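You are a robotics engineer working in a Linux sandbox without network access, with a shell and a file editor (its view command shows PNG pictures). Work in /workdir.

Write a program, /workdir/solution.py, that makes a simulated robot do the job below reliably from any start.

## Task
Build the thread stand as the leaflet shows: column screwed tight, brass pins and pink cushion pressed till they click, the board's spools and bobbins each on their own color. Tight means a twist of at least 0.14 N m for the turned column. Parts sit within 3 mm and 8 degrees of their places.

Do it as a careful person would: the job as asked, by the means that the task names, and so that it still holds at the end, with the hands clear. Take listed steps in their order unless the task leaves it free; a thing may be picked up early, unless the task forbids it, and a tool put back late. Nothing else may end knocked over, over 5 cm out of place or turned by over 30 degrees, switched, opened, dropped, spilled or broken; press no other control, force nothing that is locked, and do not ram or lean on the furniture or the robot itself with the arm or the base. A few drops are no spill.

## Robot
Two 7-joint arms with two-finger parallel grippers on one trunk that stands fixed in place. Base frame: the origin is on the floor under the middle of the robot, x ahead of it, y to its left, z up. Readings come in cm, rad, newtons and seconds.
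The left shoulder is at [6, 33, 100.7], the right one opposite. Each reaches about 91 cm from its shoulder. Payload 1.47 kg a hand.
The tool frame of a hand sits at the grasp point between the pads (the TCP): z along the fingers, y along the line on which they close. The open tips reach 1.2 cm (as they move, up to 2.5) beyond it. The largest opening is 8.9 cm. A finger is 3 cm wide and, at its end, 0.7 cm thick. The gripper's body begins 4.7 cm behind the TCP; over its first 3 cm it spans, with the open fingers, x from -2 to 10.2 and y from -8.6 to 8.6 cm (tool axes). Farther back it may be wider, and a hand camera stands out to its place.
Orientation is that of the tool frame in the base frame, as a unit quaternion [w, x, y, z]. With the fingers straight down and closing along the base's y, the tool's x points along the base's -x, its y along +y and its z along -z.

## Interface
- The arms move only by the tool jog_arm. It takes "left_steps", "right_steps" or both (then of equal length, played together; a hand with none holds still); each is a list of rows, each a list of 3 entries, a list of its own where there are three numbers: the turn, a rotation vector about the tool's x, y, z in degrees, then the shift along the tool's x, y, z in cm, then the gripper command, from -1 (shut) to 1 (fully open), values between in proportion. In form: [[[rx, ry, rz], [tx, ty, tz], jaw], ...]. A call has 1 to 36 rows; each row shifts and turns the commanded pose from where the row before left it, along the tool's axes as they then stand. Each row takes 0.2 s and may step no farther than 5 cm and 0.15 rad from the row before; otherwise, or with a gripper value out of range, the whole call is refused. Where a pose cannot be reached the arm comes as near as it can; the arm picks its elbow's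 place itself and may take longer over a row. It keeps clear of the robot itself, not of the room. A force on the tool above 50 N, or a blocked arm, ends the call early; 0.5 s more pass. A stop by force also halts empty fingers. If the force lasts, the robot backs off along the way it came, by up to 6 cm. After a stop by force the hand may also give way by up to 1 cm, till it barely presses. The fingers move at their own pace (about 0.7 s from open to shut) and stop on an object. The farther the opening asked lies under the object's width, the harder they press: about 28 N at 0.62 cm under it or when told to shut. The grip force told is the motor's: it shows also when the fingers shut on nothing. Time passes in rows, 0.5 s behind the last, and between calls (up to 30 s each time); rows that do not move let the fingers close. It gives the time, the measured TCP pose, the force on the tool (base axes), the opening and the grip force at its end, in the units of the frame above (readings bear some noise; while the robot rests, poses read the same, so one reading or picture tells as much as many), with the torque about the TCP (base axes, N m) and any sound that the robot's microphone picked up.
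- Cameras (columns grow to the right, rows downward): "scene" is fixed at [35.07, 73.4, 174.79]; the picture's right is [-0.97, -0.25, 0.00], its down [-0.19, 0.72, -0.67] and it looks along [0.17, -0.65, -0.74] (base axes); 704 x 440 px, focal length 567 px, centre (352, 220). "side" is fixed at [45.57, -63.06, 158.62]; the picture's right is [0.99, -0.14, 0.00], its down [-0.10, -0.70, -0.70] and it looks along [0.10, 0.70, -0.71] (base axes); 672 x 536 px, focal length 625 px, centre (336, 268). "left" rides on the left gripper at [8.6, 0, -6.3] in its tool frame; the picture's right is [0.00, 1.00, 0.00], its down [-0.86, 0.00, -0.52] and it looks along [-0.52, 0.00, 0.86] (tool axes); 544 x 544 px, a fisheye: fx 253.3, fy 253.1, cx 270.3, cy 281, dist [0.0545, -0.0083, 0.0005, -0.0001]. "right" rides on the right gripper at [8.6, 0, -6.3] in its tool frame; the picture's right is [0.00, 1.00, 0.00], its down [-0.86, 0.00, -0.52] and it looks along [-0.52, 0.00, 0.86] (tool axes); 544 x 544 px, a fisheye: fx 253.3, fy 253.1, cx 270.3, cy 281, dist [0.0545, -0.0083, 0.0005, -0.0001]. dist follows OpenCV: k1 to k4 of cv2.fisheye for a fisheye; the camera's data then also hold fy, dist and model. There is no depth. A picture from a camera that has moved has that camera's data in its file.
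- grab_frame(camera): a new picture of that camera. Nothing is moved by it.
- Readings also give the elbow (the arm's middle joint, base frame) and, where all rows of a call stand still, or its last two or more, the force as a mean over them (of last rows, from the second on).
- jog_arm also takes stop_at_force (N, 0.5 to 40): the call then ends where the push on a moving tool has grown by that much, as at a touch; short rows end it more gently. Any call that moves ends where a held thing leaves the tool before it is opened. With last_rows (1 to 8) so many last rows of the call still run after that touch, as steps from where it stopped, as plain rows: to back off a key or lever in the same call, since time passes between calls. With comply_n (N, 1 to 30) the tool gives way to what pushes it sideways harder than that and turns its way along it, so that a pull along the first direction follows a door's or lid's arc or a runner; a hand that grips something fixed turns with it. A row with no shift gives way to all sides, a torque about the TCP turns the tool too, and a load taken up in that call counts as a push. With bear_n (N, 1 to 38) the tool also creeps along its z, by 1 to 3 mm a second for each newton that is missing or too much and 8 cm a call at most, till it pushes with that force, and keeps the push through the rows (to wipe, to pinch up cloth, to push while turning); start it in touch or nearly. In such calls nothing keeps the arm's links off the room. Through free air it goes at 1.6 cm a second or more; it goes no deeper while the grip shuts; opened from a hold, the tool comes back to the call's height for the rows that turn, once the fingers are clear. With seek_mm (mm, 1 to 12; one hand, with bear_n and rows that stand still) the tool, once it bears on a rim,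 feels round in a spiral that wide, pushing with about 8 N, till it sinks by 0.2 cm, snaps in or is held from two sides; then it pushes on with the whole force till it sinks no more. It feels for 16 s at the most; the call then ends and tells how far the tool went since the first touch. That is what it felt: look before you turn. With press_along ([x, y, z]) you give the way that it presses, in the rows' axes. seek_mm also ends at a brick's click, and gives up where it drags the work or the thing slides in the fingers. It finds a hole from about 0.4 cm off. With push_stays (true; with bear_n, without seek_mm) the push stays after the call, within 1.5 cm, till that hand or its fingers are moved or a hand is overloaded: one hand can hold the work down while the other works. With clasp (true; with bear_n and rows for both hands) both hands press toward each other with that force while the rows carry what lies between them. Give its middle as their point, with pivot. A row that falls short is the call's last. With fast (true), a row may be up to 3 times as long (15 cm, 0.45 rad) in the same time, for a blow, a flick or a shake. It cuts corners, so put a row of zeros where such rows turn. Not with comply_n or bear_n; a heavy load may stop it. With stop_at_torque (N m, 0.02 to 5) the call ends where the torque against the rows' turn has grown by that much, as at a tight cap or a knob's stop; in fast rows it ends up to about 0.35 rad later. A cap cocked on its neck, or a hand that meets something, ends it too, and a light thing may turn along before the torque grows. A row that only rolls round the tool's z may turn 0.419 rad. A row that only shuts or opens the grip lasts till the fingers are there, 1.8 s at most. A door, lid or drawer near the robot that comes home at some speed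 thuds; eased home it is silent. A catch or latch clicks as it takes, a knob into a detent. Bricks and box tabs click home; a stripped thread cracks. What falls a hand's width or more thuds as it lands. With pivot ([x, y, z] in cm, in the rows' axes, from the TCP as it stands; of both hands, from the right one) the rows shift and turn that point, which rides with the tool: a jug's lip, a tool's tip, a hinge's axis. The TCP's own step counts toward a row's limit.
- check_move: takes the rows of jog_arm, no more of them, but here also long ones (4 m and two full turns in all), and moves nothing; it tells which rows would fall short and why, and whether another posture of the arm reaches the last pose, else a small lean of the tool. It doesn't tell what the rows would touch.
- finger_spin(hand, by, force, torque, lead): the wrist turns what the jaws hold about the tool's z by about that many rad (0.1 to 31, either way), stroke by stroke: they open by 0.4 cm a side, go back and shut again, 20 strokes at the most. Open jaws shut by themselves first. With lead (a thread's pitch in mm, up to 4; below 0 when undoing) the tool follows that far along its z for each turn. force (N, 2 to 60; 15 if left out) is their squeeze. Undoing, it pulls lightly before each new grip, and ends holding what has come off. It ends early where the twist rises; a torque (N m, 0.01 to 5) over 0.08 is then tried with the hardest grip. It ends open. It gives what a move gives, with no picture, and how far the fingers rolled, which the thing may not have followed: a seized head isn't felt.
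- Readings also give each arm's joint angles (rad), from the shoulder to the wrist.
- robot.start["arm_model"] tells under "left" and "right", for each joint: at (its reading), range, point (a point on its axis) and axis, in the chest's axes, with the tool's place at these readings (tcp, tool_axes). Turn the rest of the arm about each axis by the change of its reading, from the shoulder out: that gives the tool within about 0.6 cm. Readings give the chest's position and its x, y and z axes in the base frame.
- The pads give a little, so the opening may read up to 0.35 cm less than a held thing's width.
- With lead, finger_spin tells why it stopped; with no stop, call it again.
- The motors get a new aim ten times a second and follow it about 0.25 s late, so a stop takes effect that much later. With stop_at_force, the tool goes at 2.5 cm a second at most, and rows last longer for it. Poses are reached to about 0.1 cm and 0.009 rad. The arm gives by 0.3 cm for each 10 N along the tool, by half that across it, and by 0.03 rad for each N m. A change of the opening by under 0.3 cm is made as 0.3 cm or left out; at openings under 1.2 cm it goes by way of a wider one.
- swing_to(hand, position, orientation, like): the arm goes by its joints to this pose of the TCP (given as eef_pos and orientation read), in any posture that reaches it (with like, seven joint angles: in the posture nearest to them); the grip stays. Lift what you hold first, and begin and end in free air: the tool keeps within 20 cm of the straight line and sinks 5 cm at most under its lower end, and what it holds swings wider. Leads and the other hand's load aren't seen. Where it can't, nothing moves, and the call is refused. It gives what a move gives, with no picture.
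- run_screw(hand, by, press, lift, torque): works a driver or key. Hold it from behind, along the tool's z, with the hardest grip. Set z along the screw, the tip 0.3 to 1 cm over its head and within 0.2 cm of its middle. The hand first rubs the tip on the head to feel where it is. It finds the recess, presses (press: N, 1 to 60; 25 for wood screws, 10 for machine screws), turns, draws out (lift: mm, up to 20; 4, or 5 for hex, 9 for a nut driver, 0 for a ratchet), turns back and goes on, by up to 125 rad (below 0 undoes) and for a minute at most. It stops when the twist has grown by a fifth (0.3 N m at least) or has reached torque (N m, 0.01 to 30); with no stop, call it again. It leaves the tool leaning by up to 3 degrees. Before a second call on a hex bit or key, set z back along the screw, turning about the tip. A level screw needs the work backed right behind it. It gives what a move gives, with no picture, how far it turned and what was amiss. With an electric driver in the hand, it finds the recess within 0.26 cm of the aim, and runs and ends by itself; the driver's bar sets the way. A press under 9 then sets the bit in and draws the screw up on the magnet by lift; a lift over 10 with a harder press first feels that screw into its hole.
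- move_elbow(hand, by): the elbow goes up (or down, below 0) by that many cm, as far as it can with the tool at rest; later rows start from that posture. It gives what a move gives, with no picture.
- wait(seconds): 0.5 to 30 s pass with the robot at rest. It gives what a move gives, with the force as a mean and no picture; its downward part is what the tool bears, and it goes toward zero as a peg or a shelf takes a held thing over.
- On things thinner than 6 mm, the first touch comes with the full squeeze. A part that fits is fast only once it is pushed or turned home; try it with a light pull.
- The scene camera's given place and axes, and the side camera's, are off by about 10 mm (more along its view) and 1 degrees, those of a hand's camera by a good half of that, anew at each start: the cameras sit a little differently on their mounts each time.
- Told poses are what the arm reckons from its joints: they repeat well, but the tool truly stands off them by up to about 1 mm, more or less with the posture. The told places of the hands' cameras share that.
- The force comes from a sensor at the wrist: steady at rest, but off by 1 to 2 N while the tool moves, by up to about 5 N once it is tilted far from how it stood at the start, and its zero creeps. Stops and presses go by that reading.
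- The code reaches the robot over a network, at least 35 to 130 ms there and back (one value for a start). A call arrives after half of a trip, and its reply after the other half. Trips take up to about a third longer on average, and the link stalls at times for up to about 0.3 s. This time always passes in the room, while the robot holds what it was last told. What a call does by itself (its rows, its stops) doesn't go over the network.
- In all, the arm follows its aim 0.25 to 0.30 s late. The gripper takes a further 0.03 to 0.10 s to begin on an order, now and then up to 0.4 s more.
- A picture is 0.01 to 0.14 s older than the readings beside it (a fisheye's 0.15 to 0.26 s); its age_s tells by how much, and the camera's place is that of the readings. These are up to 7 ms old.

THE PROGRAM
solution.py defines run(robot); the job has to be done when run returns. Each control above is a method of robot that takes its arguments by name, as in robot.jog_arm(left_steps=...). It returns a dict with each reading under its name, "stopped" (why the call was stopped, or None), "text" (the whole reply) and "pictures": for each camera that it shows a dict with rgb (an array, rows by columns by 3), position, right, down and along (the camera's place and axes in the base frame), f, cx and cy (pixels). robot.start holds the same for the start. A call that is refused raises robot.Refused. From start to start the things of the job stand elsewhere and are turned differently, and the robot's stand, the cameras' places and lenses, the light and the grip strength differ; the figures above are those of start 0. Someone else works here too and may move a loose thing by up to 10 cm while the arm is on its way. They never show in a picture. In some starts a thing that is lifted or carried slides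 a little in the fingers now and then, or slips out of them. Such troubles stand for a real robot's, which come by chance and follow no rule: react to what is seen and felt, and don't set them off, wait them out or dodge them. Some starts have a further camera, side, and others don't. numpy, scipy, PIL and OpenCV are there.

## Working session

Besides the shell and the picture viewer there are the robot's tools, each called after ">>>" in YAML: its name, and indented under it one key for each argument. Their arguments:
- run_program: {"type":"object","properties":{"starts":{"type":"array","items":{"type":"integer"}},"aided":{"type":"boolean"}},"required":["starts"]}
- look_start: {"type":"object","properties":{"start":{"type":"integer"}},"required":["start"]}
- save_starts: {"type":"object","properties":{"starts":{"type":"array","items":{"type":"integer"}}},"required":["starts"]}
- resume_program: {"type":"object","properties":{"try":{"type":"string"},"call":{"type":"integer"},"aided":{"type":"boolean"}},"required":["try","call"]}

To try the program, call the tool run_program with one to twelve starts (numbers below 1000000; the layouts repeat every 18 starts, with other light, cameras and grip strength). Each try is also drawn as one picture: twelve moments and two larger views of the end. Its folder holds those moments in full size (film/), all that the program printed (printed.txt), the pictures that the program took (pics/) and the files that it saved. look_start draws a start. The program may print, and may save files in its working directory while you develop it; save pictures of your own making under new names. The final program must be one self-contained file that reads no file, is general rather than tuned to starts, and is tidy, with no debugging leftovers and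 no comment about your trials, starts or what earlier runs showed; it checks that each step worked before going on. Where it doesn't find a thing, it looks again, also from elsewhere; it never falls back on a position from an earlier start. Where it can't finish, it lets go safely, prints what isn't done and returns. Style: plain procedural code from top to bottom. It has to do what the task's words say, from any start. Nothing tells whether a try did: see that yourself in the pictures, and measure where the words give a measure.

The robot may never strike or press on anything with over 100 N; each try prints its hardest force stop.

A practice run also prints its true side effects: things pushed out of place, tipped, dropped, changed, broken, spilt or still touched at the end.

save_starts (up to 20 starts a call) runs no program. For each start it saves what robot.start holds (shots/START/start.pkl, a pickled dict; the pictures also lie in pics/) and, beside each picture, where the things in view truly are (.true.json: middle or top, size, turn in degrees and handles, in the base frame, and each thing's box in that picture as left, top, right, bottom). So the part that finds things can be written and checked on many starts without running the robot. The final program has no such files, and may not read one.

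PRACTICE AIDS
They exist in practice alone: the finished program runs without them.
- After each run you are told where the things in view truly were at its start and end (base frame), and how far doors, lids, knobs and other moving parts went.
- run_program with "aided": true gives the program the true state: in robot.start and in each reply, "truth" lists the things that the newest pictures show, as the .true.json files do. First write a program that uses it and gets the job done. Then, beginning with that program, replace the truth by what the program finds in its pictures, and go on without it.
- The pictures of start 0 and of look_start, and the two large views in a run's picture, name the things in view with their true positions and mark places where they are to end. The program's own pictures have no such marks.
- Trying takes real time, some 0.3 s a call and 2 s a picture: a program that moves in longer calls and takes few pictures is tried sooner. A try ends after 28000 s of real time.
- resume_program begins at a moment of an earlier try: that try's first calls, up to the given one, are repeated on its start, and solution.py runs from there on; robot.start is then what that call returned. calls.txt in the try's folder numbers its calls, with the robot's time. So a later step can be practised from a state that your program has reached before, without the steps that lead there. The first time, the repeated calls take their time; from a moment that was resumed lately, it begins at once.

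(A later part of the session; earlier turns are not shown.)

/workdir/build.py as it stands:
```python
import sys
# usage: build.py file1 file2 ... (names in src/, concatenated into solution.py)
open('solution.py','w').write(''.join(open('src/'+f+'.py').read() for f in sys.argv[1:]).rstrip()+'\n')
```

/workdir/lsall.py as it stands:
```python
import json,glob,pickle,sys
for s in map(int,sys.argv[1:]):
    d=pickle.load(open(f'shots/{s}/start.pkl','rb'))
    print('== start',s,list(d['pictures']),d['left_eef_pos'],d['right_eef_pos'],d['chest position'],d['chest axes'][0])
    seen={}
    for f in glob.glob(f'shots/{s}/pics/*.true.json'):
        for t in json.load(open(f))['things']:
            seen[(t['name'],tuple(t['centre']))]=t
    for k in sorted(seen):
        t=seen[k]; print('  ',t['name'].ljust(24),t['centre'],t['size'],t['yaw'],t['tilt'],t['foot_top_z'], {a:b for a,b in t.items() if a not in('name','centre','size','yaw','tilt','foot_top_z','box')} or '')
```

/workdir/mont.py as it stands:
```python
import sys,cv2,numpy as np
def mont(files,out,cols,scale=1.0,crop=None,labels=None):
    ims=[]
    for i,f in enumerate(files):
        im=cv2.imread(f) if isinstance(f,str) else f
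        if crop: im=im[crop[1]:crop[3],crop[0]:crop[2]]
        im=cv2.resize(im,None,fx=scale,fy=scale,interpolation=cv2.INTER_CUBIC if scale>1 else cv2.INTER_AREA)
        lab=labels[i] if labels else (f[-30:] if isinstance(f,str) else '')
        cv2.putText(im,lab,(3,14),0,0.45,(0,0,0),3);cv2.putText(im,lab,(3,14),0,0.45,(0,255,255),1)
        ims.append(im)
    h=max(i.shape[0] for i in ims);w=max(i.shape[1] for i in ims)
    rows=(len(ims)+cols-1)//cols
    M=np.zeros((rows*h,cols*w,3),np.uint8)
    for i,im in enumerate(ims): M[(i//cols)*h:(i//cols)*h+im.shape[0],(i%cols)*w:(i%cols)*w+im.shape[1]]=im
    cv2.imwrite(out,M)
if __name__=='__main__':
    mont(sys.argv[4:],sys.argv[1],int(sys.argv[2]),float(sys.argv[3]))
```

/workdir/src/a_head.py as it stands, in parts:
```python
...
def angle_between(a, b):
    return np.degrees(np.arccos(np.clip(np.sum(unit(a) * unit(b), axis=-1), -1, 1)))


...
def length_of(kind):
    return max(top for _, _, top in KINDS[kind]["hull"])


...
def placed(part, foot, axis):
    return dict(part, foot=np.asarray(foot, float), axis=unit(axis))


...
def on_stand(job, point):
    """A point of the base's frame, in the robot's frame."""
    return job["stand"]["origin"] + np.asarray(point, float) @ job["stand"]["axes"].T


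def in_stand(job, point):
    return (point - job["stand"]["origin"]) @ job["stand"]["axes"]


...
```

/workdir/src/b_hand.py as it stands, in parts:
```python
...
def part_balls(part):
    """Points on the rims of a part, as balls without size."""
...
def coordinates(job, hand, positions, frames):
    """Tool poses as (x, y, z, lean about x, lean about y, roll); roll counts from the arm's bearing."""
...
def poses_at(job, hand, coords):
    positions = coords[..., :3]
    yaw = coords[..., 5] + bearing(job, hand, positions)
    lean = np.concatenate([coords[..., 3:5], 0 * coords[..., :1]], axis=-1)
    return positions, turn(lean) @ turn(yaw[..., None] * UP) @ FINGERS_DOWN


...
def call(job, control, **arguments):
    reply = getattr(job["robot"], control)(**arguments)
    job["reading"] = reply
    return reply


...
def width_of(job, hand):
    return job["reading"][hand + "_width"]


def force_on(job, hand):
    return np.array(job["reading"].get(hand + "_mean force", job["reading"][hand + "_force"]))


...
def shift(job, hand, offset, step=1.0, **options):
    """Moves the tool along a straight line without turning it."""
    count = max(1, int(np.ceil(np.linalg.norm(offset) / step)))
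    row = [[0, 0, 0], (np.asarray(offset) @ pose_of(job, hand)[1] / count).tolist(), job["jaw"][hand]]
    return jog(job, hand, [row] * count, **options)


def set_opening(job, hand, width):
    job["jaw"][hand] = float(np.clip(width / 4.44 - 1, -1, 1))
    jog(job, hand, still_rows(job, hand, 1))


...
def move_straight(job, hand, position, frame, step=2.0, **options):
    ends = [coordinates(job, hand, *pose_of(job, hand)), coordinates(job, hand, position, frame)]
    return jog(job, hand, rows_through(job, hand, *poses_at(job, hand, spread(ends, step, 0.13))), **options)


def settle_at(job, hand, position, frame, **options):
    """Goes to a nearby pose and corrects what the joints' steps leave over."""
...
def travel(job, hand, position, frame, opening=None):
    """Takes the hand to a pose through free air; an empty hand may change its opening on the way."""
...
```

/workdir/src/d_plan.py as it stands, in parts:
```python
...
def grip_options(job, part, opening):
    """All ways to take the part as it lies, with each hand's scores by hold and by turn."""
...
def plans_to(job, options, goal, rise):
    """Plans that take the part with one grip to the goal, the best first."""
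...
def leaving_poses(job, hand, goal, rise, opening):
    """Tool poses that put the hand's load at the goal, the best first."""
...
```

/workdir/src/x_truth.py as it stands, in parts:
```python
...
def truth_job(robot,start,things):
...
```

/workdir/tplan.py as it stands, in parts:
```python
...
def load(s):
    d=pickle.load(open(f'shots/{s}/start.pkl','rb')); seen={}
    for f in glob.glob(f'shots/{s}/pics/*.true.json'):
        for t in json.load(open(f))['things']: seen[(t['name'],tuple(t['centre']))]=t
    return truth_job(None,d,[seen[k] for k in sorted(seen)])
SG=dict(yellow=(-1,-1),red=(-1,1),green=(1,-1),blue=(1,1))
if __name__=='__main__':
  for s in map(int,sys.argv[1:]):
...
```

View /workdir/start0/pics/000_scene.png

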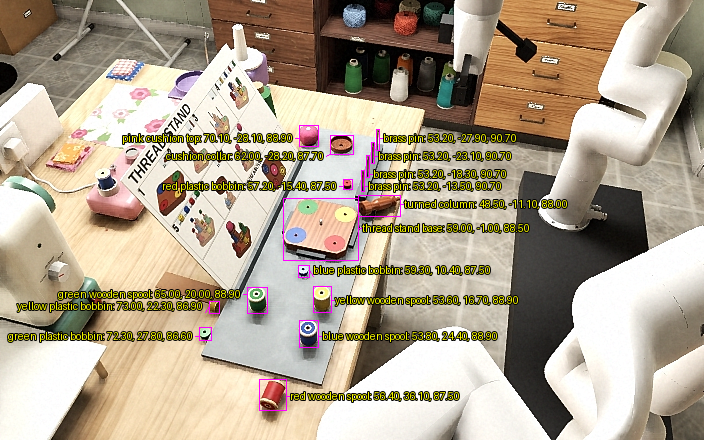

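```bash
cd /workdir && python lsall.py 0 1 && cat solution.py && ls runs/005_start0 runs/004_start0 v
```

```text
== start 0 ['scene', 'right', 'left', 'side'] [36.32, 59.16, 111.91] [35.88, -15.69, 117.8] [-0.0, -0.0, 100.7] [1.0, 0.0004, 0.0]
   blue plastic bobbin      [59.3, 10.4, 87.5] [2.0, 2.0, 1.2] 39.0 0 [86.9, 88.1] 
   blue wooden spool        [53.8, 24.4, 88.9] [3.2, 3.0, 4.0] 176.0 0 [86.9, 90.9] 
   brass pin                [53.2, -27.9, 90.7] [0.5, 0.5, 7.6] -90.0 0 [86.9, 94.5] 
   brass pin                [53.2, -23.1, 90.7] [0.5, 0.5, 7.6] -90.0 0 [86.9, 94.5] 
   brass pin                [53.2, -18.3, 90.7] [0.5, 0.5, 7.6] -90.0 0 [86.9, 94.5] 
   brass pin                [53.2, -13.5, 90.7] [0.5, 0.5, 7.6] -90.0 0 [86.9, 94.5] 
   cushion collar           [62.0, -28.2, 87.7] [5.6, 5.6, 1.6] 138.0 0 [86.9, 88.5] 
   green plastic bobbin     [72.3, 27.8, 86.6] [2.0, 2.0, 1.2] -14.0 0 [86.0, 87.2] 
   green wooden spool       [65.0, 20.0, 88.9] [3.2, 3.0, 4.0] -103.0 0 [86.9, 90.9] 
   pink cushion top         [70.1, -28.1, 88.9] [4.7, 4.7, 4.1] -10.0 0 [86.9, 91.0] 
   red plastic bobbin       [57.2, -15.4, 87.5] [2.0, 2.0, 1.2] -61.0 0 [86.9, 88.1] 
   red wooden spool         [56.4, 36.1, 87.5] [3.2, 3.0, 4.0] 177.0 90 [85.5, 89.5] 
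   thread stand base        [59.0, -1.0, 88.5] [13.2, 13.2, 3.3] -90.0 0 [86.9, 90.2] 
   turned column            [48.5, -11.1, 88.0] [3.0, 2.9, 10.2] -43.0 102 [85.5, 90.5] 
   yellow plastic bobbin    [73.0, 22.3, 86.9] [2.0, 2.0, 1.2] -90.0 90 [85.6, 88.3] 
   yellow wooden spool      [53.6, 16.7, 88.9] [3.2, 3.0, 4.0] 145.0 0 [86.9, 90.9] 
== start 1 ['scene', 'right', 'left', 'side'] [37.74, 10.42, 117.89] [34.33, -61.33, 117.36] [0.0, -0.01, 100.7] [1.0, 0.0004, 0.0]
   blue plastic bobbin      [65.4, 3.1, 87.5] [2.0, 2.0, 1.2] 18.0 0 [86.9, 88.1] 
   blue wooden spool        [54.9, 12.3, 88.9] [3.2, 3.0, 4.0] -158.0 0 [86.9, 90.9] 
   brass pin                [58.2, -32.9, 90.7] [0.5, 0.5, 7.6] -90.0 0 [86.9, 94.5] 
   brass pin                [58.2, -28.1, 90.7] [0.5, 0.5, 7.6] -90.0 0 [86.9, 94.5] 
   brass pin                [58.2, -23.3, 90.7] [0.5, 0.5, 7.6] -90.0 0 [86.9, 94.5] 
   brass pin                [58.2, -18.5, 90.7] [0.5, 0.5, 7.6] -90.0 0 [86.9, 94.5] 
   cushion collar           [64.5, -30.5, 87.7] [5.6, 5.6, 1.6] -50.0 0 [86.9, 88.5] 
   green plastic bobbin     [70.5, 9.3, 87.5] [2.0, 2.0, 1.2] -159.0 0 [86.9, 88.1] 
   green wooden spool       [78.7, 24.9, 87.5] [3.2, 3.0, 4.0] 87.0 90 [86.0, 89.0] 
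   pink cushion top         [78.4, -34.2, 88.5] [4.7, 4.7, 4.1] 22.0 14 [85.7, 91.2] 
   red plastic bobbin       [69.1, 13.8, 87.5] [2.0, 2.0, 1.2] -52.0 0 [86.9, 88.1] 
   red wooden spool         [54.6, 22.4, 88.9] [3.2, 3.0, 4.0] 151.0 0 [86.9, 90.9] 
   thread stand base        [64.0, -6.0, 88.5] [13.2, 13.2, 3.3] -90.0 0 [86.9, 90.2] 
   turned column            [67.2, -22.2, 88.3] [3.0, 2.9, 10.2] -111.0 91 [86.7, 89.8] 
   yellow plastic bobbin    [74.6, 19.7, 87.5] [2.0, 2.0, 1.2] -94.0 0 [86.9, 88.1] 
   yellow wooden spool      [54.4, 3.4, 88.9] [3.2, 3.0, 4.0] 3.0 0 [86.9, 90.9] 
import numpy as np, pickle
from scipy.spatial.transform import Rotation as Rot
np.set_printoptions(precision=3,suppress=True,linewidth=160)
def rot_of(q): return Rot.from_quat([q[1],q[2],q[3],q[0]]).as_matrix()
def quat_of(R):
    q=Rot.from_matrix(R).as_quat(); return [float(q[3]),float(q[0]),float(q[1]),float(q[2])]
DOWN=np.diag([-1.,1,-1])
def Rz(a): return Rot.from_euler('z',a,degrees=True).as_matrix()
def Ry(a): return Rot.from_euler('y',a,degrees=True).as_matrix()
def Rx(a): return Rot.from_euler('x',a,degrees=True).as_matrix()
def tool(yaw,lean=0):
    "yaw: azimuth of the camera side; lean>0: fingers point toward the camera side"
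    return Rz(yaw)@Ry(-lean)@np.diag([1.,-1,-1])
S={'jaw':{'left':1,'right':1}}
def rows_to(p0,R0,p1,R1,jaw,step=4.5):
    rv=Rot.from_matrix(R0.T@R1).as_rotvec()
    n=int(max(1,np.ceil(np.linalg.norm(p1-p0)/step),np.ceil(np.linalg.norm(rv)/0.14)))
    rows=[];R=R0
    for i in range(n):
        rows.append([list(map(float,np.degrees(rv/n))),list(map(float,R.T@((p1-p0)/n))),jaw])
        R=R@Rot.from_rotvec(rv/n).as_matrix()
    return rows
def pose(h):
    r=S['r']; return np.array(r[h+'_eef_pos']),rot_of(r[h+'_orientation'])
def go(robot,h,p,R,jaw=None,step=4.5,quiet=False,**kw):
    if jaw is None: jaw=S['jaw'][h]
    S['jaw'][h]=jaw
    rows=rows_to(*pose(h),np.array(p,float),R,jaw,step)
    for i in range(0,len(rows),36):
        S['r']=robot.jog_arm(**{h+'_steps':rows[i:i+36]},**kw)
    r=S['r']
    if not quiet: print('go',h,np.array(p),'err',np.array(r[h+'_eef_pos'])-p,np.round(np.degrees(Rot.from_matrix(R.T@rot_of(r[h+'_orientation'])).as_rotvec()),2),r['stopped'],'F',r[h+'_force'],'w',r[h+'_width'],r[h+'_gripper_force'])
    return r
Z=lambda j:[[0,0,0],[0,0,0],j]
SHOTS=[]
def shot(robot,h,tag=''):
    r=robot.grab_frame(camera=h)
    p=dict(r['pictures'][h]); p['hand']=h; p['tag']=tag
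    p['reading']={k:v for k,v in S['r'].items() if k not in('pictures','text')}
    p['truth']=r.get('truth')
    SHOTS.append(p); return p
def dump(robot):
    pickle.dump({'shots':SHOTS,'arm_model':robot.start['arm_model']},open('shots.pkl','wb'))
def settle(robot):
    S['r']=robot.wait(seconds=0.5)
def aim(target,yaw,lean,dist):
    "tool pose whose camera looks at target from dist"
    R=tool(yaw,lean); a=R@np.array([-.52,0,.855])
    return np.array(target)-dist*a-R@np.array([8.6,0,-6.3]),R
def J(w): return w/4.44-1
def run(robot):
    S['r']=robot.start
    h='right'
    S['r']=robot.swing_to(hand='left',position=[48,30,115],orientation=quat_of(tool(-90,0)))
    go(robot,'left',[48,15,112],tool(-90,100))
    go(robot,h,[50,-15,112],tool(120))
    for yaw,d in ((90,12.5),(47,12.5),(-43,13)):
        R=tool(yaw,0); p=np.array([48.5,-11.1,88])+[0,0,d]-R@np.array([8.6,0,-6.3])
        go(robot,h,p+[0,0,8],R); 
        if yaw!=-43: p[2]=max(p[2],97.5)
        else: p[2]=97
        go(robot,h,p,R); settle(robot); shot(robot,h,'column'); go(robot,h,p+[0,0,8],R)
    for name,p,w,yaw,lean in (('bobbin',[57.2,-15.4,89.6],2,90,0),('pin',[53.2,-18.3,95],.5,0,0),('collar',[62,-28.2,89.7],5.6,90,0),('cushion',[70.1,-28.1,90.4],4.7,60,0)):
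        p=np.array(p,float); R=tool(yaw,lean)
        go(robot,h,[p[0]-2,p[1],104],R,J(w+1.2)); 
        go(robot,h,p+[0,0,6],R); settle(robot); shot(robot,h,name+' above')
        go(robot,h,p,R,step=1.5,stop_at_force=8)
        go(robot,h,p,R,-1); print(S['r']['text'][-0:].split('right_eef')[0][-0:][:0], S['r']['right_width'])
        go(robot,h,p+[0,0,3],R,step=1)
        go(robot,h,[p[0]-2,p[1],108],R); settle(robot); shot(robot,h,name+' held')
        go(robot,h,[48,-10,122],tool(-90 if name!='pin' else -90))
        go(robot,h,[48.4,12,123.5 if name!='pin' else 126],tool(-90)); settle(robot); shot(robot,'left',name+' side')
        go(robot,h,[48.4,8,121],tool(-90,-50)); settle(robot); shot(robot,'left',name+' under')
        go(robot,h,[48,-10,122],tool(-90))
        go(robot,h,[p[0]-2,p[1],108],R)
        go(robot,h,p+[0,0,3],R); go(robot,h,p+[0,0,3],R)
        go(robot,h,p-[0,0,.2],R,step=1,stop_at_force=4)
        go(robot,h,pose(h)[0],R,J(w+1.2))
        go(robot,h,[p[0],p[1],104],R)
    dump(robot)
runs/004_start0:
calls.txt
film
film.png
pics
printed.txt
shots.pkl
solution.py

runs/005_start0:
calls.txt
film
film.png
pics
printed.txt
shots.pkl
solution.py

v:
a.png
b.png
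```

```bash
cd /workdir && python tplan.py 0 2 3 4 5 6 7 8 9 10 11 12 13 15 16 17 2>&1 | grep -E "start|NONE|column"
```

```text
start 0 [59.  -1.  88.9]
   column         tilt 102 [110  54] 0.1s left score 3.47 slant 59 lean 42
   yellow bobbin  tilt  90 [0 0] 0.1s NONE
start 2 [64.   4.  88.9]
   column         tilt  91 [ 0 63] 0.0s NONE
   red bobbin     tilt  42 [1 2] 0.1s NONE
start 3 [64.  -1.  88.9]
   column         tilt  91 [34 11] 0.0s left score 3.47 slant -59 lean 30
   green spool    tilt  90 [614   0] 0.1s NONE
   green bobbin   tilt  39 [1 2] 0.1s NONE
start 4 [64.  -1.  88.9]
   column         tilt  91 [0 0] 0.0s NONE
start 5 [59.   4.  88.9]
   column         tilt  91 [ 0 24] 0.0s NONE
   yellow bobbin  tilt  90 [35 46] 0.1s NONE
start 6 [64.  -6.  88.9]
   column         tilt  91 [0 0] 0.0s NONE
start 7 [59.   4.  88.9]
   column         tilt 101 [126  60] 0.0s left score 3.24 slant -59 lean 41
start 8 [59.  -1.  88.9]
   column         tilt  91 [ 15 117] 0.0s right score 3.69 slant 59 lean 30
   yellow bobbin  tilt  38 [0 0] 0.1s NONE
start 9 [64.   4.  88.9]
   column         tilt  91 [ 0 73] 0.0s right score 3.57 slant 59 lean 30
start 10 [64.   9.  88.9]
   column         tilt  91 [0 0] 0.0s NONE
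   blue bobbin    tilt  90 [17  0] 0.1s NONE
start 11 [64.   9.  88.9]
   column         tilt  99 [182  91] 0.1s left score 3.79 slant 59 lean 39
start 12 [59.  -1.  88.9]
   column         tilt  91 [0 6] 0.0s NONE
start 13 [64.   4.  88.9]
   column         tilt  91 [0 0] 0.0s NONE
start 15 [59.   9.  88.9]
   column         tilt  91 [ 0 50] 0.0s NONE
start 16 [64.  -6.  88.9]
   column         tilt  91 [0 0] 0.0s NONE
start 17 [59.  -1.  88.9]
   column         tilt  91 [117  19] 0.0s left score 3.65 slant 59 lean 30
   red bobbin     tilt  90 [68 34] 0.1s NONE
```

```bash
cd /workdir && cat > tlay.py <<'E'
from tplan import *
import cv2
from mont import mont
COL=dict(yellow=(0,220,220),red=(0,0,220),green=(0,180,0),blue=(220,80,0),column=(30,100,200),pin=(0,120,160),collar=(40,70,120),cushion=(200,130,255))
def draw(job,k=7):
    im=np.full((40*k,84*k,3),255,np.uint8)
    P=lambda q:(int((42-q[1])*k),int((22-q[0])*k))
    for b in (BOARD,)+FIXTURES[2:7]: cv2.rectangle(im,P((b[0][0],b[1][0])),P((b[0][1],b[1][1])),(120,120,120),1)
    cv2.line(im,P((-14,-42)),P((-14,42)),(0,0,0),1)
    for p in job['parts']:
        if 'foot' not in p: continue
        pts=in_stand(job,part_balls(p)[:,:3]); h=cv2.convexHull(np.array([P(q) for q in pts],np.int32))
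        cv2.fillConvexPoly(im,h,COL[p.get('colour',p['kind'])])
        f=in_stand(job,p['foot']); t=in_stand(job,p['foot']+p['axis']*length_of(p['kind']))
        if p['axis'][2]<.99: cv2.arrowedLine(im,P(f),P(t),(0,0,0),1); cv2.putText(im,'%d'%angle_between(p['axis'],UP),P(f),0,.4,(0,0,0),1)
    return im
if __name__=='__main__':
    J=[load(s) for s in range(18)]
    mont([draw(j) for j in J],'v/a.png',3,1,labels=['%d %s'%(s,j['stand']['origin'][:2]) for s,j in enumerate(J)])
E
python tlay.py
```

```text
(no output)
```

View /workdir/v/a.png

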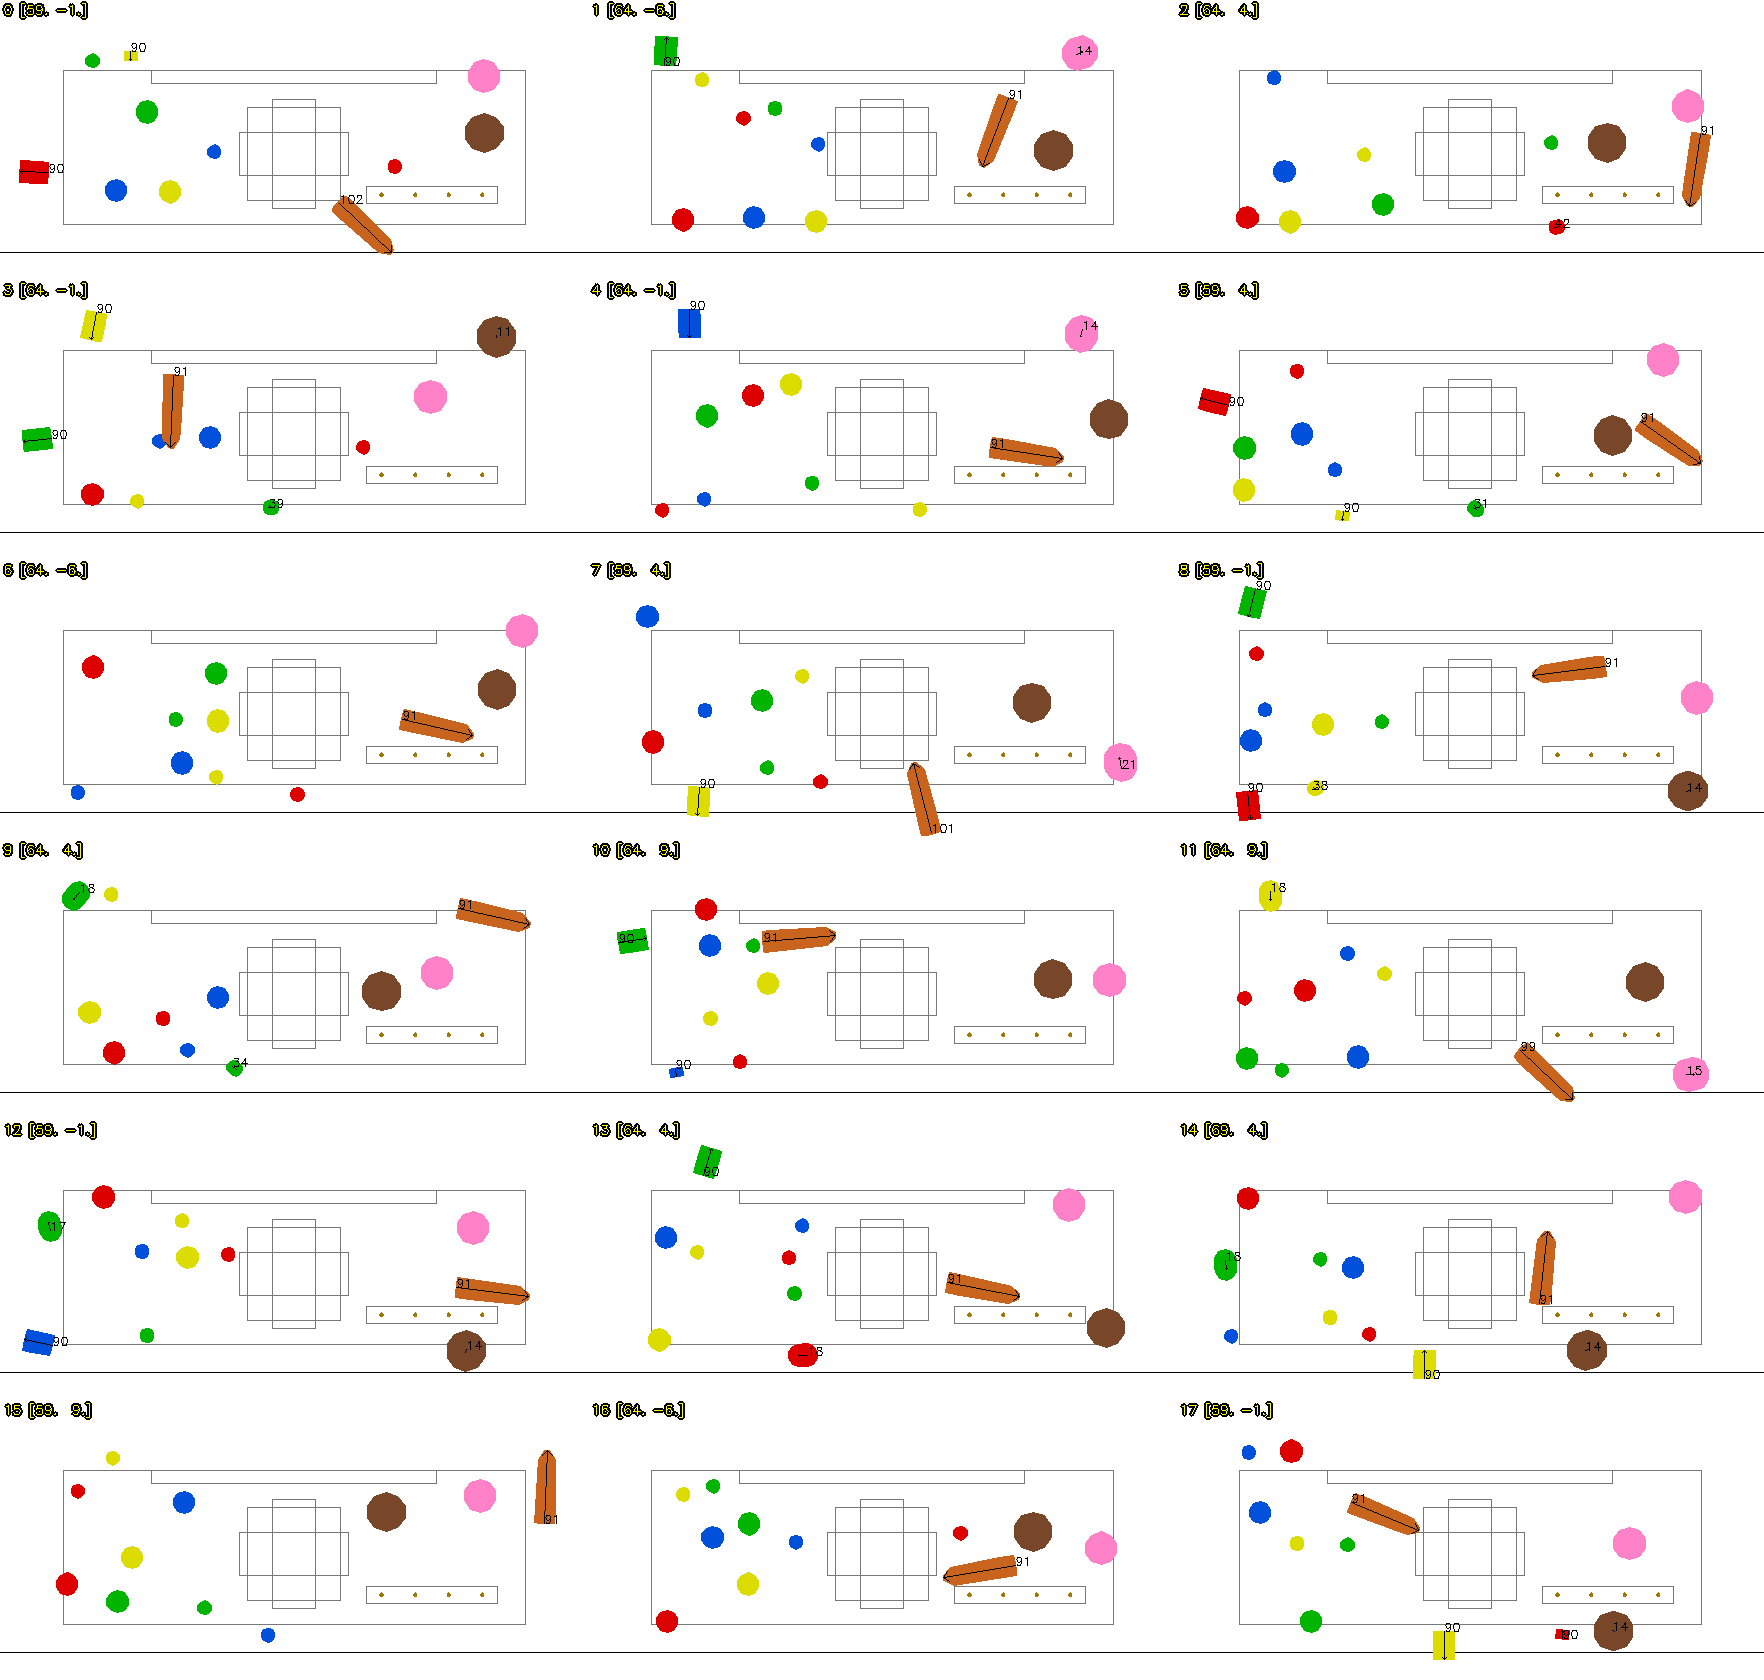

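```bash
cd /workdir && cat > src/x_mech.py <<'E'

np.set_printoptions(precision=2, suppress=True, linewidth=170)
def say(job,hand,tag):
    r=job['reading']
    print('%6.1f %s'%(r['time'],tag),np.array(r[hand+'_eef_pos']),'F',force_on(job,hand),'T',r[hand+'_wrist_torque'],'w',r[hand+'_width'],r[hand+'_gripper_force'],'|',r['stopped'],{k:v for k,v in r.items() if not k.startswith(('left_','right_','chest')) and k not in('text','pictures','truth','time','stopped')})
def peek(job,hand,word):
    r=job['robot'].grab_frame(camera=hand)
    for t in r['truth']:
        if word in t['name']: print('     truth',{k:v for k,v in t.items() if k not in('box','size')})
def take(job,plan):
    hand=plan['hand']; p,R=plan['position'],plan['frame']
    print('travel',travel(job,hand,p-3.5*R[:,2],R,plan['opening']))
    settle_at(job,hand,p,R,stop_at_force=6); say(job,hand,'at grasp')
    set_opening(job,hand,0); say(job,hand,'shut')
    job['load'][hand]=plan['load']
    shift(job,hand,3*UP); say(job,hand,'lifted')
def above(job,hand,goal,rise):
    for p,R in leaving_poses(job,hand,goal,rise,KINDS[goal['kind']]['width']+1)[:4]:
        if travel(job,hand,p+rise*UP,R):
            settle_at(job,hand,p+rise*UP,R)
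            say(job,hand,'above'); print('goal pose',p); return p,R
def run(robot):
    job=truth_job(robot,robot.start,robot.start['truth'])
    col=[p for p in job['parts'] if p['kind']=='column'][0]
    goal=placed(col,on_stand(job,(0,0,0)),UP)
    plan=plans_to(job,grip_options(job,col,3.6),goal,2.5)[0]; hand=plan['hand']
    take(job,plan); peek(job,hand,'column')
    p,R=above(job,hand,goal,2.2); peek(job,hand,'column')
    move_straight(job,hand,p,R,step=.3,stop_at_force=4); say(job,hand,'down'); print(job['reading']['text']); peek(job,hand,'column')
    set_opening(job,hand,4); job['load'][hand]=None; col.update(placed(col,goal['foot']+UP,UP)); peek(job,hand,'column')
    shift(job,hand,-4*R[:,2]); peek(job,hand,'column')
    c=coordinates(job,hand,on_stand(job,(0,0,9.0)),FINGERS_DOWN); c[5]=0
    p,R=poses_at(job,hand,c)
    print(travel(job,hand,p+5*UP,R,4)); settle_at(job,hand,p,R,stop_at_force=5); say(job,hand,'over'); peek(job,hand,'column')
    for i in range(4):
        call(job,'finger_spin',hand=hand,by=6.28,force=15,torque=0.2,lead=2); say(job,hand,'spin'); 
        print(job['reading']['text'][:600]); peek(job,hand,'column')
E
python build.py a_head b_hand d_plan x_truth x_mech
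```

```text
(no output)
```

>>> run_program:
  starts: [8]
  aided: true

```text
start 8: the program ran to its end; ended at 38 s after 30 calls; force stops 0; side effects: none; picture: runs/006_start8/film.png
truly, at the start (base frame, cm): green wooden spool middle [74.9, 30.1, 87.5], turned -104.0 degrees; green plastic bobbin middle [57.9, 11.6, 87.5], turned 79.0 degrees; red wooden spool middle [45.9, 30.6, 87.5], turned -84.0 degrees; red plastic bobbin middle [67.6, 29.5, 87.5], turned -30.0 degrees; blue wooden spool middle [55.2, 30.3, 88.9], turned -99.0 degrees; blue plastic bobbin middle [59.6, 28.3, 87.5], turned 167.0 degrees; yellow wooden spool middle [57.5, 20.0, 88.9], turned -47.0 degrees; yellow plastic bobbin middle [48.4, 21.1, 87.0], turned 26.0 degrees; cushion collar middle [48.0, -32.1, 87.4], turned 6.0 degrees; turned column middle [65.2, -15.2, 88.3], turned -173.0 degrees; brass pin middle [53.2, -13.5, 90.7], turned -90.0 degrees; brass pin middle [53.2, -18.3, 90.7], turned -90.0 degrees; brass pin middle [53.2, -23.1, 90.7], turned -90.0 degrees; brass pin middle [53.2, -27.9, 90.7], turned -90.0 degrees; pink cushion top middle [61.3, -33.4, 88.9], turned -118.0 degrees; thread stand base middle [59.0, -1.0, 88.5], turned -90.0 degrees
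truly, at the end (base frame, cm): green wooden spool middle [74.9, 30.1, 87.5], turned -104.0 degrees; green plastic bobbin middle [57.9, 11.6, 87.5], turned 79.0 degrees; red wooden spool middle [45.9, 30.6, 87.5], turned -84.0 degrees; red plastic bobbin middle [67.6, 29.5, 87.5], turned -30.0 degrees; blue wooden spool middle [55.2, 30.3, 88.9], turned -99.0 degrees; blue plastic bobbin middle [59.6, 28.3, 87.5], turned 167.0 degrees; yellow wooden spool middle [57.5, 20.0, 88.9], turned -47.0 degrees; yellow plastic bobbin middle [48.4, 21.1, 87.0], turned 26.0 degrees; cushion collar middle [48.0, -32.1, 87.4], turned 6.0 degrees; turned column middle [65.2, -14.7, 88.3], turned -174.0 degrees; brass pin middle [53.2, -13.5, 90.7], turned -90.0 degrees; brass pin middle [53.2, -18.3, 90.7], turned -90.0 degrees; brass pin middle [53.2, -23.1, 90.7], turned -90.0 degrees; brass pin middle [53.2, -27.9, 90.7], turned -90.0 degrees; pink cushion top middle [61.3, -33.4, 88.9], turned -118.0 degrees; thread stand base middle [59.0, -1.0, 88.5], turned -90.0 degrees
 0}
time: 33.2
left_eef_pos: [34.39, 18.71, 118.92]
left_orientation: [-0.001, 0.0, 1.0, 0.002]
left_force: [-0.1, 0.1, 0.0]
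left_mean force: [0.05, 0.09, 0.01]
left_wrist_torque: [-0.02, -0.01, 0.0]
left_width: 8.88
left_gripper_force: 0.1
left_joint angles: [1.182, -0.524, -0.45, 1.815, -0.227, 1.803, -2.407]
left_elbow: [4.1, 43.61, 128.4]
right_eef_pos: [59.04, -0.98, 97.91]
right_orientation: [-0.001, 0.963, 0.268, 0.001]
right_force: [-0.2, -0.3, 0.2]
right_mean force: [-0.2, -0.34, 0.2]
right_wrist_torque: [0.04, -0.03, 0.0]
right_width: 0.0
right_gripper_force: 22.6
right_joint angles: [0.
     truth {'name': 'turned column', 'centre': [65.2, -14.7, 88.3], 'yaw': -174.0, 'tilt': 91, 'foot_top_z': [86.7, 89.8]}
  35.5 spin [59.05 -0.98 97.91] F [-0.2  -0.33  0.21] T [0.06, -0.05, 0.0] w 0.0 22.7 | the jaws are shut, and hold nothing {'fingers rolled': 0.0, 'strokes': 0}
time: 35.5
left_eef_pos: [34.39, 18.71, 118.92]
left_orientation: [-0.001, 0.0, 1.0, 0.002]
left_force: [0.0, 0.2, 0.3]
left_mean force: [0.01, 0.07, 0.03]
left_wrist_torque: [-0.03, 0.0, 0.01]
left_width: 8.88
left_gripper_force: 0.1
left_joint angles: [1.182, -0.524, -0.45, 1.815, -0.227, 1.803, -2.407]
left_elbow: [4.1, 43.61, 128.4]
right_eef_pos: [59.05, -0.98, 97.91]
right_orientation: [-0.001, 0.963, 0.268, 0.001]
right_force: [-0.3, -0.4, 0.0]
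right_mean force: [-0.2, -0.33, 0.21]
right_wrist_torque: [0.06, -0.05, 0.0]
right_width: 0.0
right_gripper_force: 22.7
right_joint angles: [0.6
     truth {'name': 'turned column', 'centre': [65.2, -14.7, 88.3], 'yaw': -174.0, 'tilt': 91, 'foot_top_z': [86.7, 89.8]}
  37.7 spin [59.04 -0.98 97.91] F [-0.24 -0.33  0.21] T [0.05, -0.02, 0.0] w 0.0 22.3 | the jaws are shut, and hold nothing {'fingers rolled': 0.0, 'strokes': 0}
time: 37.7
left_eef_pos: [34.39, 18.71, 118.92]
left_orientation: [-0.001, 0.0, 1.0, 0.002]
left_force: [0.1, 0.0, 0.1]
left_mean force: [0.0, 0.05, 0.06]
left_wrist_torque: [0.0, 0.01, 0.0]
left_width: 8.88
left_gripper_force: 0.1
left_joint angles: [1.182, -0.524, -0.45, 1.815, -0.227, 1.803, -2.407]
left_elbow: [4.1, 43.61, 128.4]
right_eef_pos: [59.04, -0.98, 97.91]
right_orientation: [-0.001, 0.963, 0.268, 0.001]
right_force: [-0.1, -0.3, 0.2]
right_mean force: [-0.24, -0.33, 0.21]
right_wrist_torque: [0.05, -0.02, 0.0]
right_width: 0.0
right_gripper_force: 22.3
right_joint angles: [0.688
     truth {'name': 'turned column', 'centre': [65.2, -14.7, 88.3], 'yaw': -174.0, 'tilt': 91, 'foot_top_z': [86.7, 89.8]}
```

```bash
cd /workdir && grep -vE "^(left_|right_|time|chest)" runs/006_start8/printed.txt | cut -c1-260 | head -50
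```

```text
travel True
   8.0 at grasp [ 65.01 -13.47  90.14] F [ 0.4  0.2 -0.2] T [-0.05, 0.05, -0.03] w 3.59 0.1 | None {"right joints allow a turn about the tool's z of": [4.712, -1.92]}
   9.0 shut [ 65.02 -13.46  90.13] F [ 0.43  0.22 -0.09] T [-0.05, 0.04, -0.02] w 2.6 27.9 | None {"right joints allow a turn about the tool's z of": [4.712, -1.92]}
  10.3 lifted [ 65.1  -13.49  93.1 ] F [ 0.4  0.6 -0.4] T [-0.1, 0.05, -0.04] w 0.0 22.6 | stopped in row 3 (right hand): the held thing left the tool; the commanded pose is now the measured one {"right joints allow a turn about the tool's z of": [4.712, -1.92
     truth {'name': 'turned column', 'centre': [65.2, -14.7, 88.3], 'yaw': -174.0, 'tilt': 91, 'foot_top_z': [86.7, 89.8]}
  16.7 above [58.54 -2.82 97.88] F [ 0.1 -0.3  0.3] T [-0.01, 0.01, 0.03] w 0.0 23.0 | None {"right joints allow a turn about the tool's z of": [5.061, -0.873]}
goal pose [58.52 -2.79 95.66]
     truth {'name': 'turned column', 'centre': [65.2, -14.7, 88.3], 'yaw': -174.0, 'tilt': 91, 'foot_top_z': [86.7, 89.8]}
  19.0 down [58.51 -2.72 95.71] F [ 0.1 -0.9  0.3] T [0.04, 0.02, 0.05] w 0.0 22.0 | None {"right joints allow a turn about the tool's z of": [5.061, -0.873]}
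right joints allow a turn about the tool's z of: [5.061, -0.873]
     truth {'name': 'turned column', 'centre': [65.2, -14.7, 88.3], 'yaw': -174.0, 'tilt': 91, 'foot_top_z': [86.7, 89.8]}
     truth {'name': 'turned column', 'centre': [65.2, -14.7, 88.3], 'yaw': -174.0, 'tilt': 91, 'foot_top_z': [86.7, 89.8]}
     truth {'name': 'turned column', 'centre': [65.2, -14.7, 88.3], 'yaw': -174.0, 'tilt': 91, 'foot_top_z': [86.7, 89.8]}
True
  28.5 over [59.04 -0.97 97.92] F [-0.1 -0.5  0.1] T [0.07, -0.02, 0.0] w 3.99 0.1 | None {"right joints allow a turn about the tool's z of": [3.316, -3.142]}
     truth {'name': 'turned column', 'centre': [65.2, -14.7, 88.3], 'yaw': -174.0, 'tilt': 91, 'foot_top_z': [86.7, 89.8]}
  31.0 spin [59.04 -0.98 97.91] F [-0.18 -0.33  0.24] T [0.06, -0.03, 0.0] w 0.0 23.2 | the jaws are shut, and hold nothing {'fingers rolled': 0.0, 'strokes': 0}
     truth {'name': 'turned column', 'centre': [65.2, -14.7, 88.3], 'yaw': -174.0, 'tilt': 91, 'foot_top_z': [86.7, 89.8]}
  33.2 spin [59.04 -0.98 97.91] F [-0.2  -0.34  0.2 ] T [0.04, -0.03, 0.0] w 0.0 22.6 | the jaws are shut, and hold nothing {'fingers rolled': 0.0, 'strokes': 0}
     truth {'name': 'turned column', 'centre': [65.2, -14.7, 88.3], 'yaw': -174.0, 'tilt': 91, 'foot_top_z': [86.7, 89.8]}
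  35.5 spin [59.05 -0.98 97.91] F [-0.2  -0.33  0.21] T [0.06, -0.05, 0.0] w 0.0 22.7 | the jaws are shut, and hold nothing {'fingers rolled': 0.0, 'strokes': 0}
     truth {'name': 'turned column', 'centre': [65.2, -14.7, 88.3], 'yaw': -174.0, 'tilt': 91, 'foot_top_z': [86.7, 89.8]}
  37.7 spin [59.04 -0.98 97.91] F [-0.24 -0.33  0.21] T [0.05, -0.02, 0.0] w 0.0 22.3 | the jaws are shut, and hold nothing {'fingers rolled': 0.0, 'strokes': 0}
     truth {'name': 'turned column', 'centre': [65.2, -14.7, 88.3], 'yaw': -174.0, 'tilt': 91, 'foot_top_z': [86.7, 89.8]}
```

View /workdir/runs/006_start8/film.png

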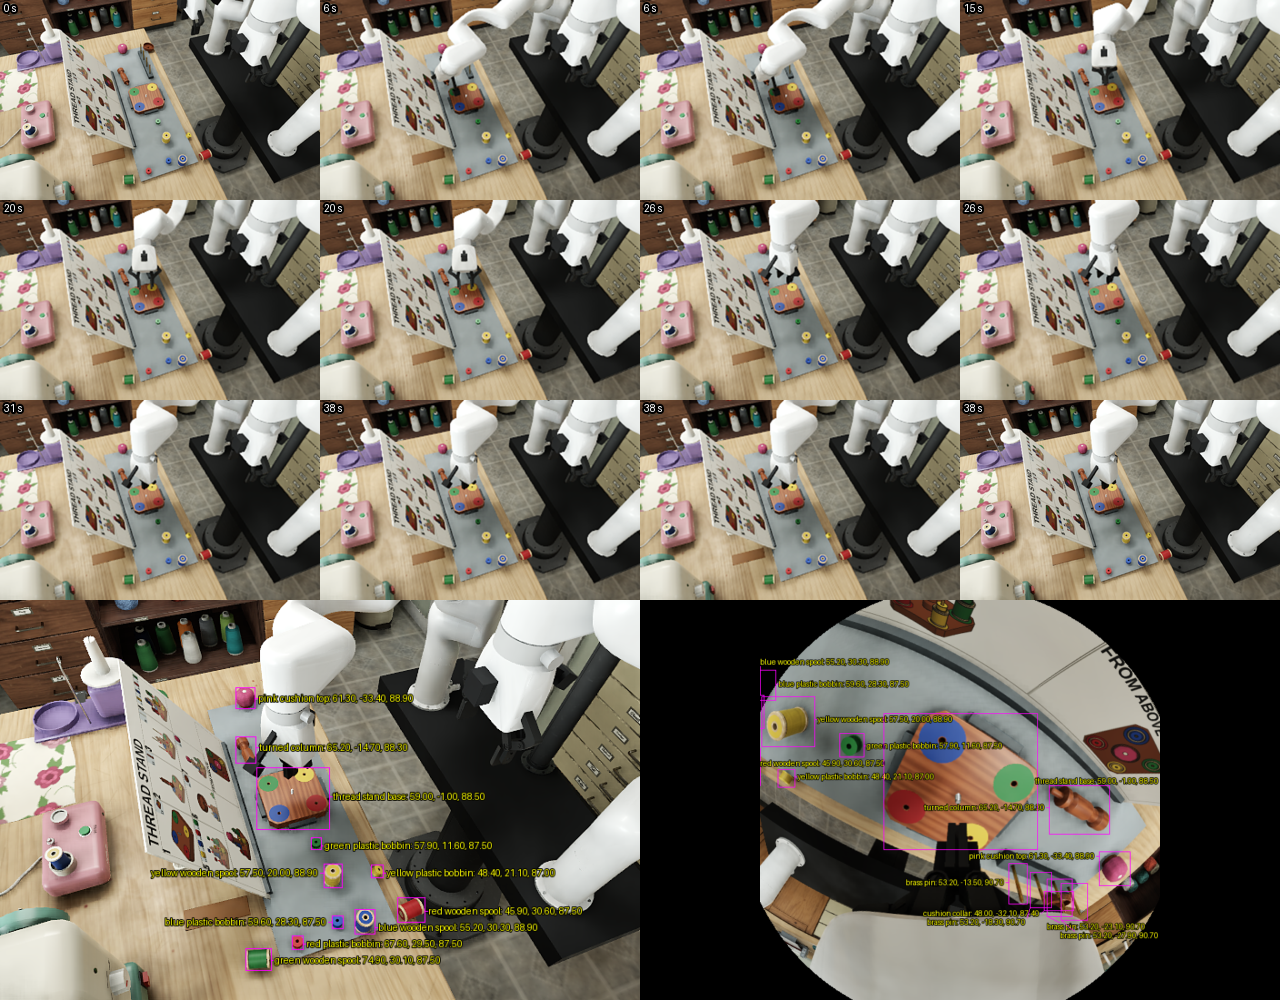

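```bash
cd /workdir && python - <<'E'
s=open('src/x_mech.py').read()
s=s.replace("""    shift(job,hand,3*UP); say(job,hand,'lifted')
""","""    print('load',plan['load'])
    for i in range(4):
        peek(job,hand,plan['load']['kind']); shift(job,hand,.8*UP); say(job,hand,'lifted')
""").replace("""    take(job,plan); peek(job,hand,'column')
""","""    take(job,plan); peek(job,hand,'column')
    if width_of(job,hand)<1: return
""").replace("not in('text',","not in('text','left joints allow a turn about the tool\\'s z of','right joints allow a turn about the tool\\'s z of',").replace("print(job['reading']['text'][:600]); ","").replace("print(job['reading']['text']); ","")
open('src/x_mech.py','w').write(s)
E
python build.py a_head b_hand d_plan x_truth x_mech
```

```text
(no output)
```

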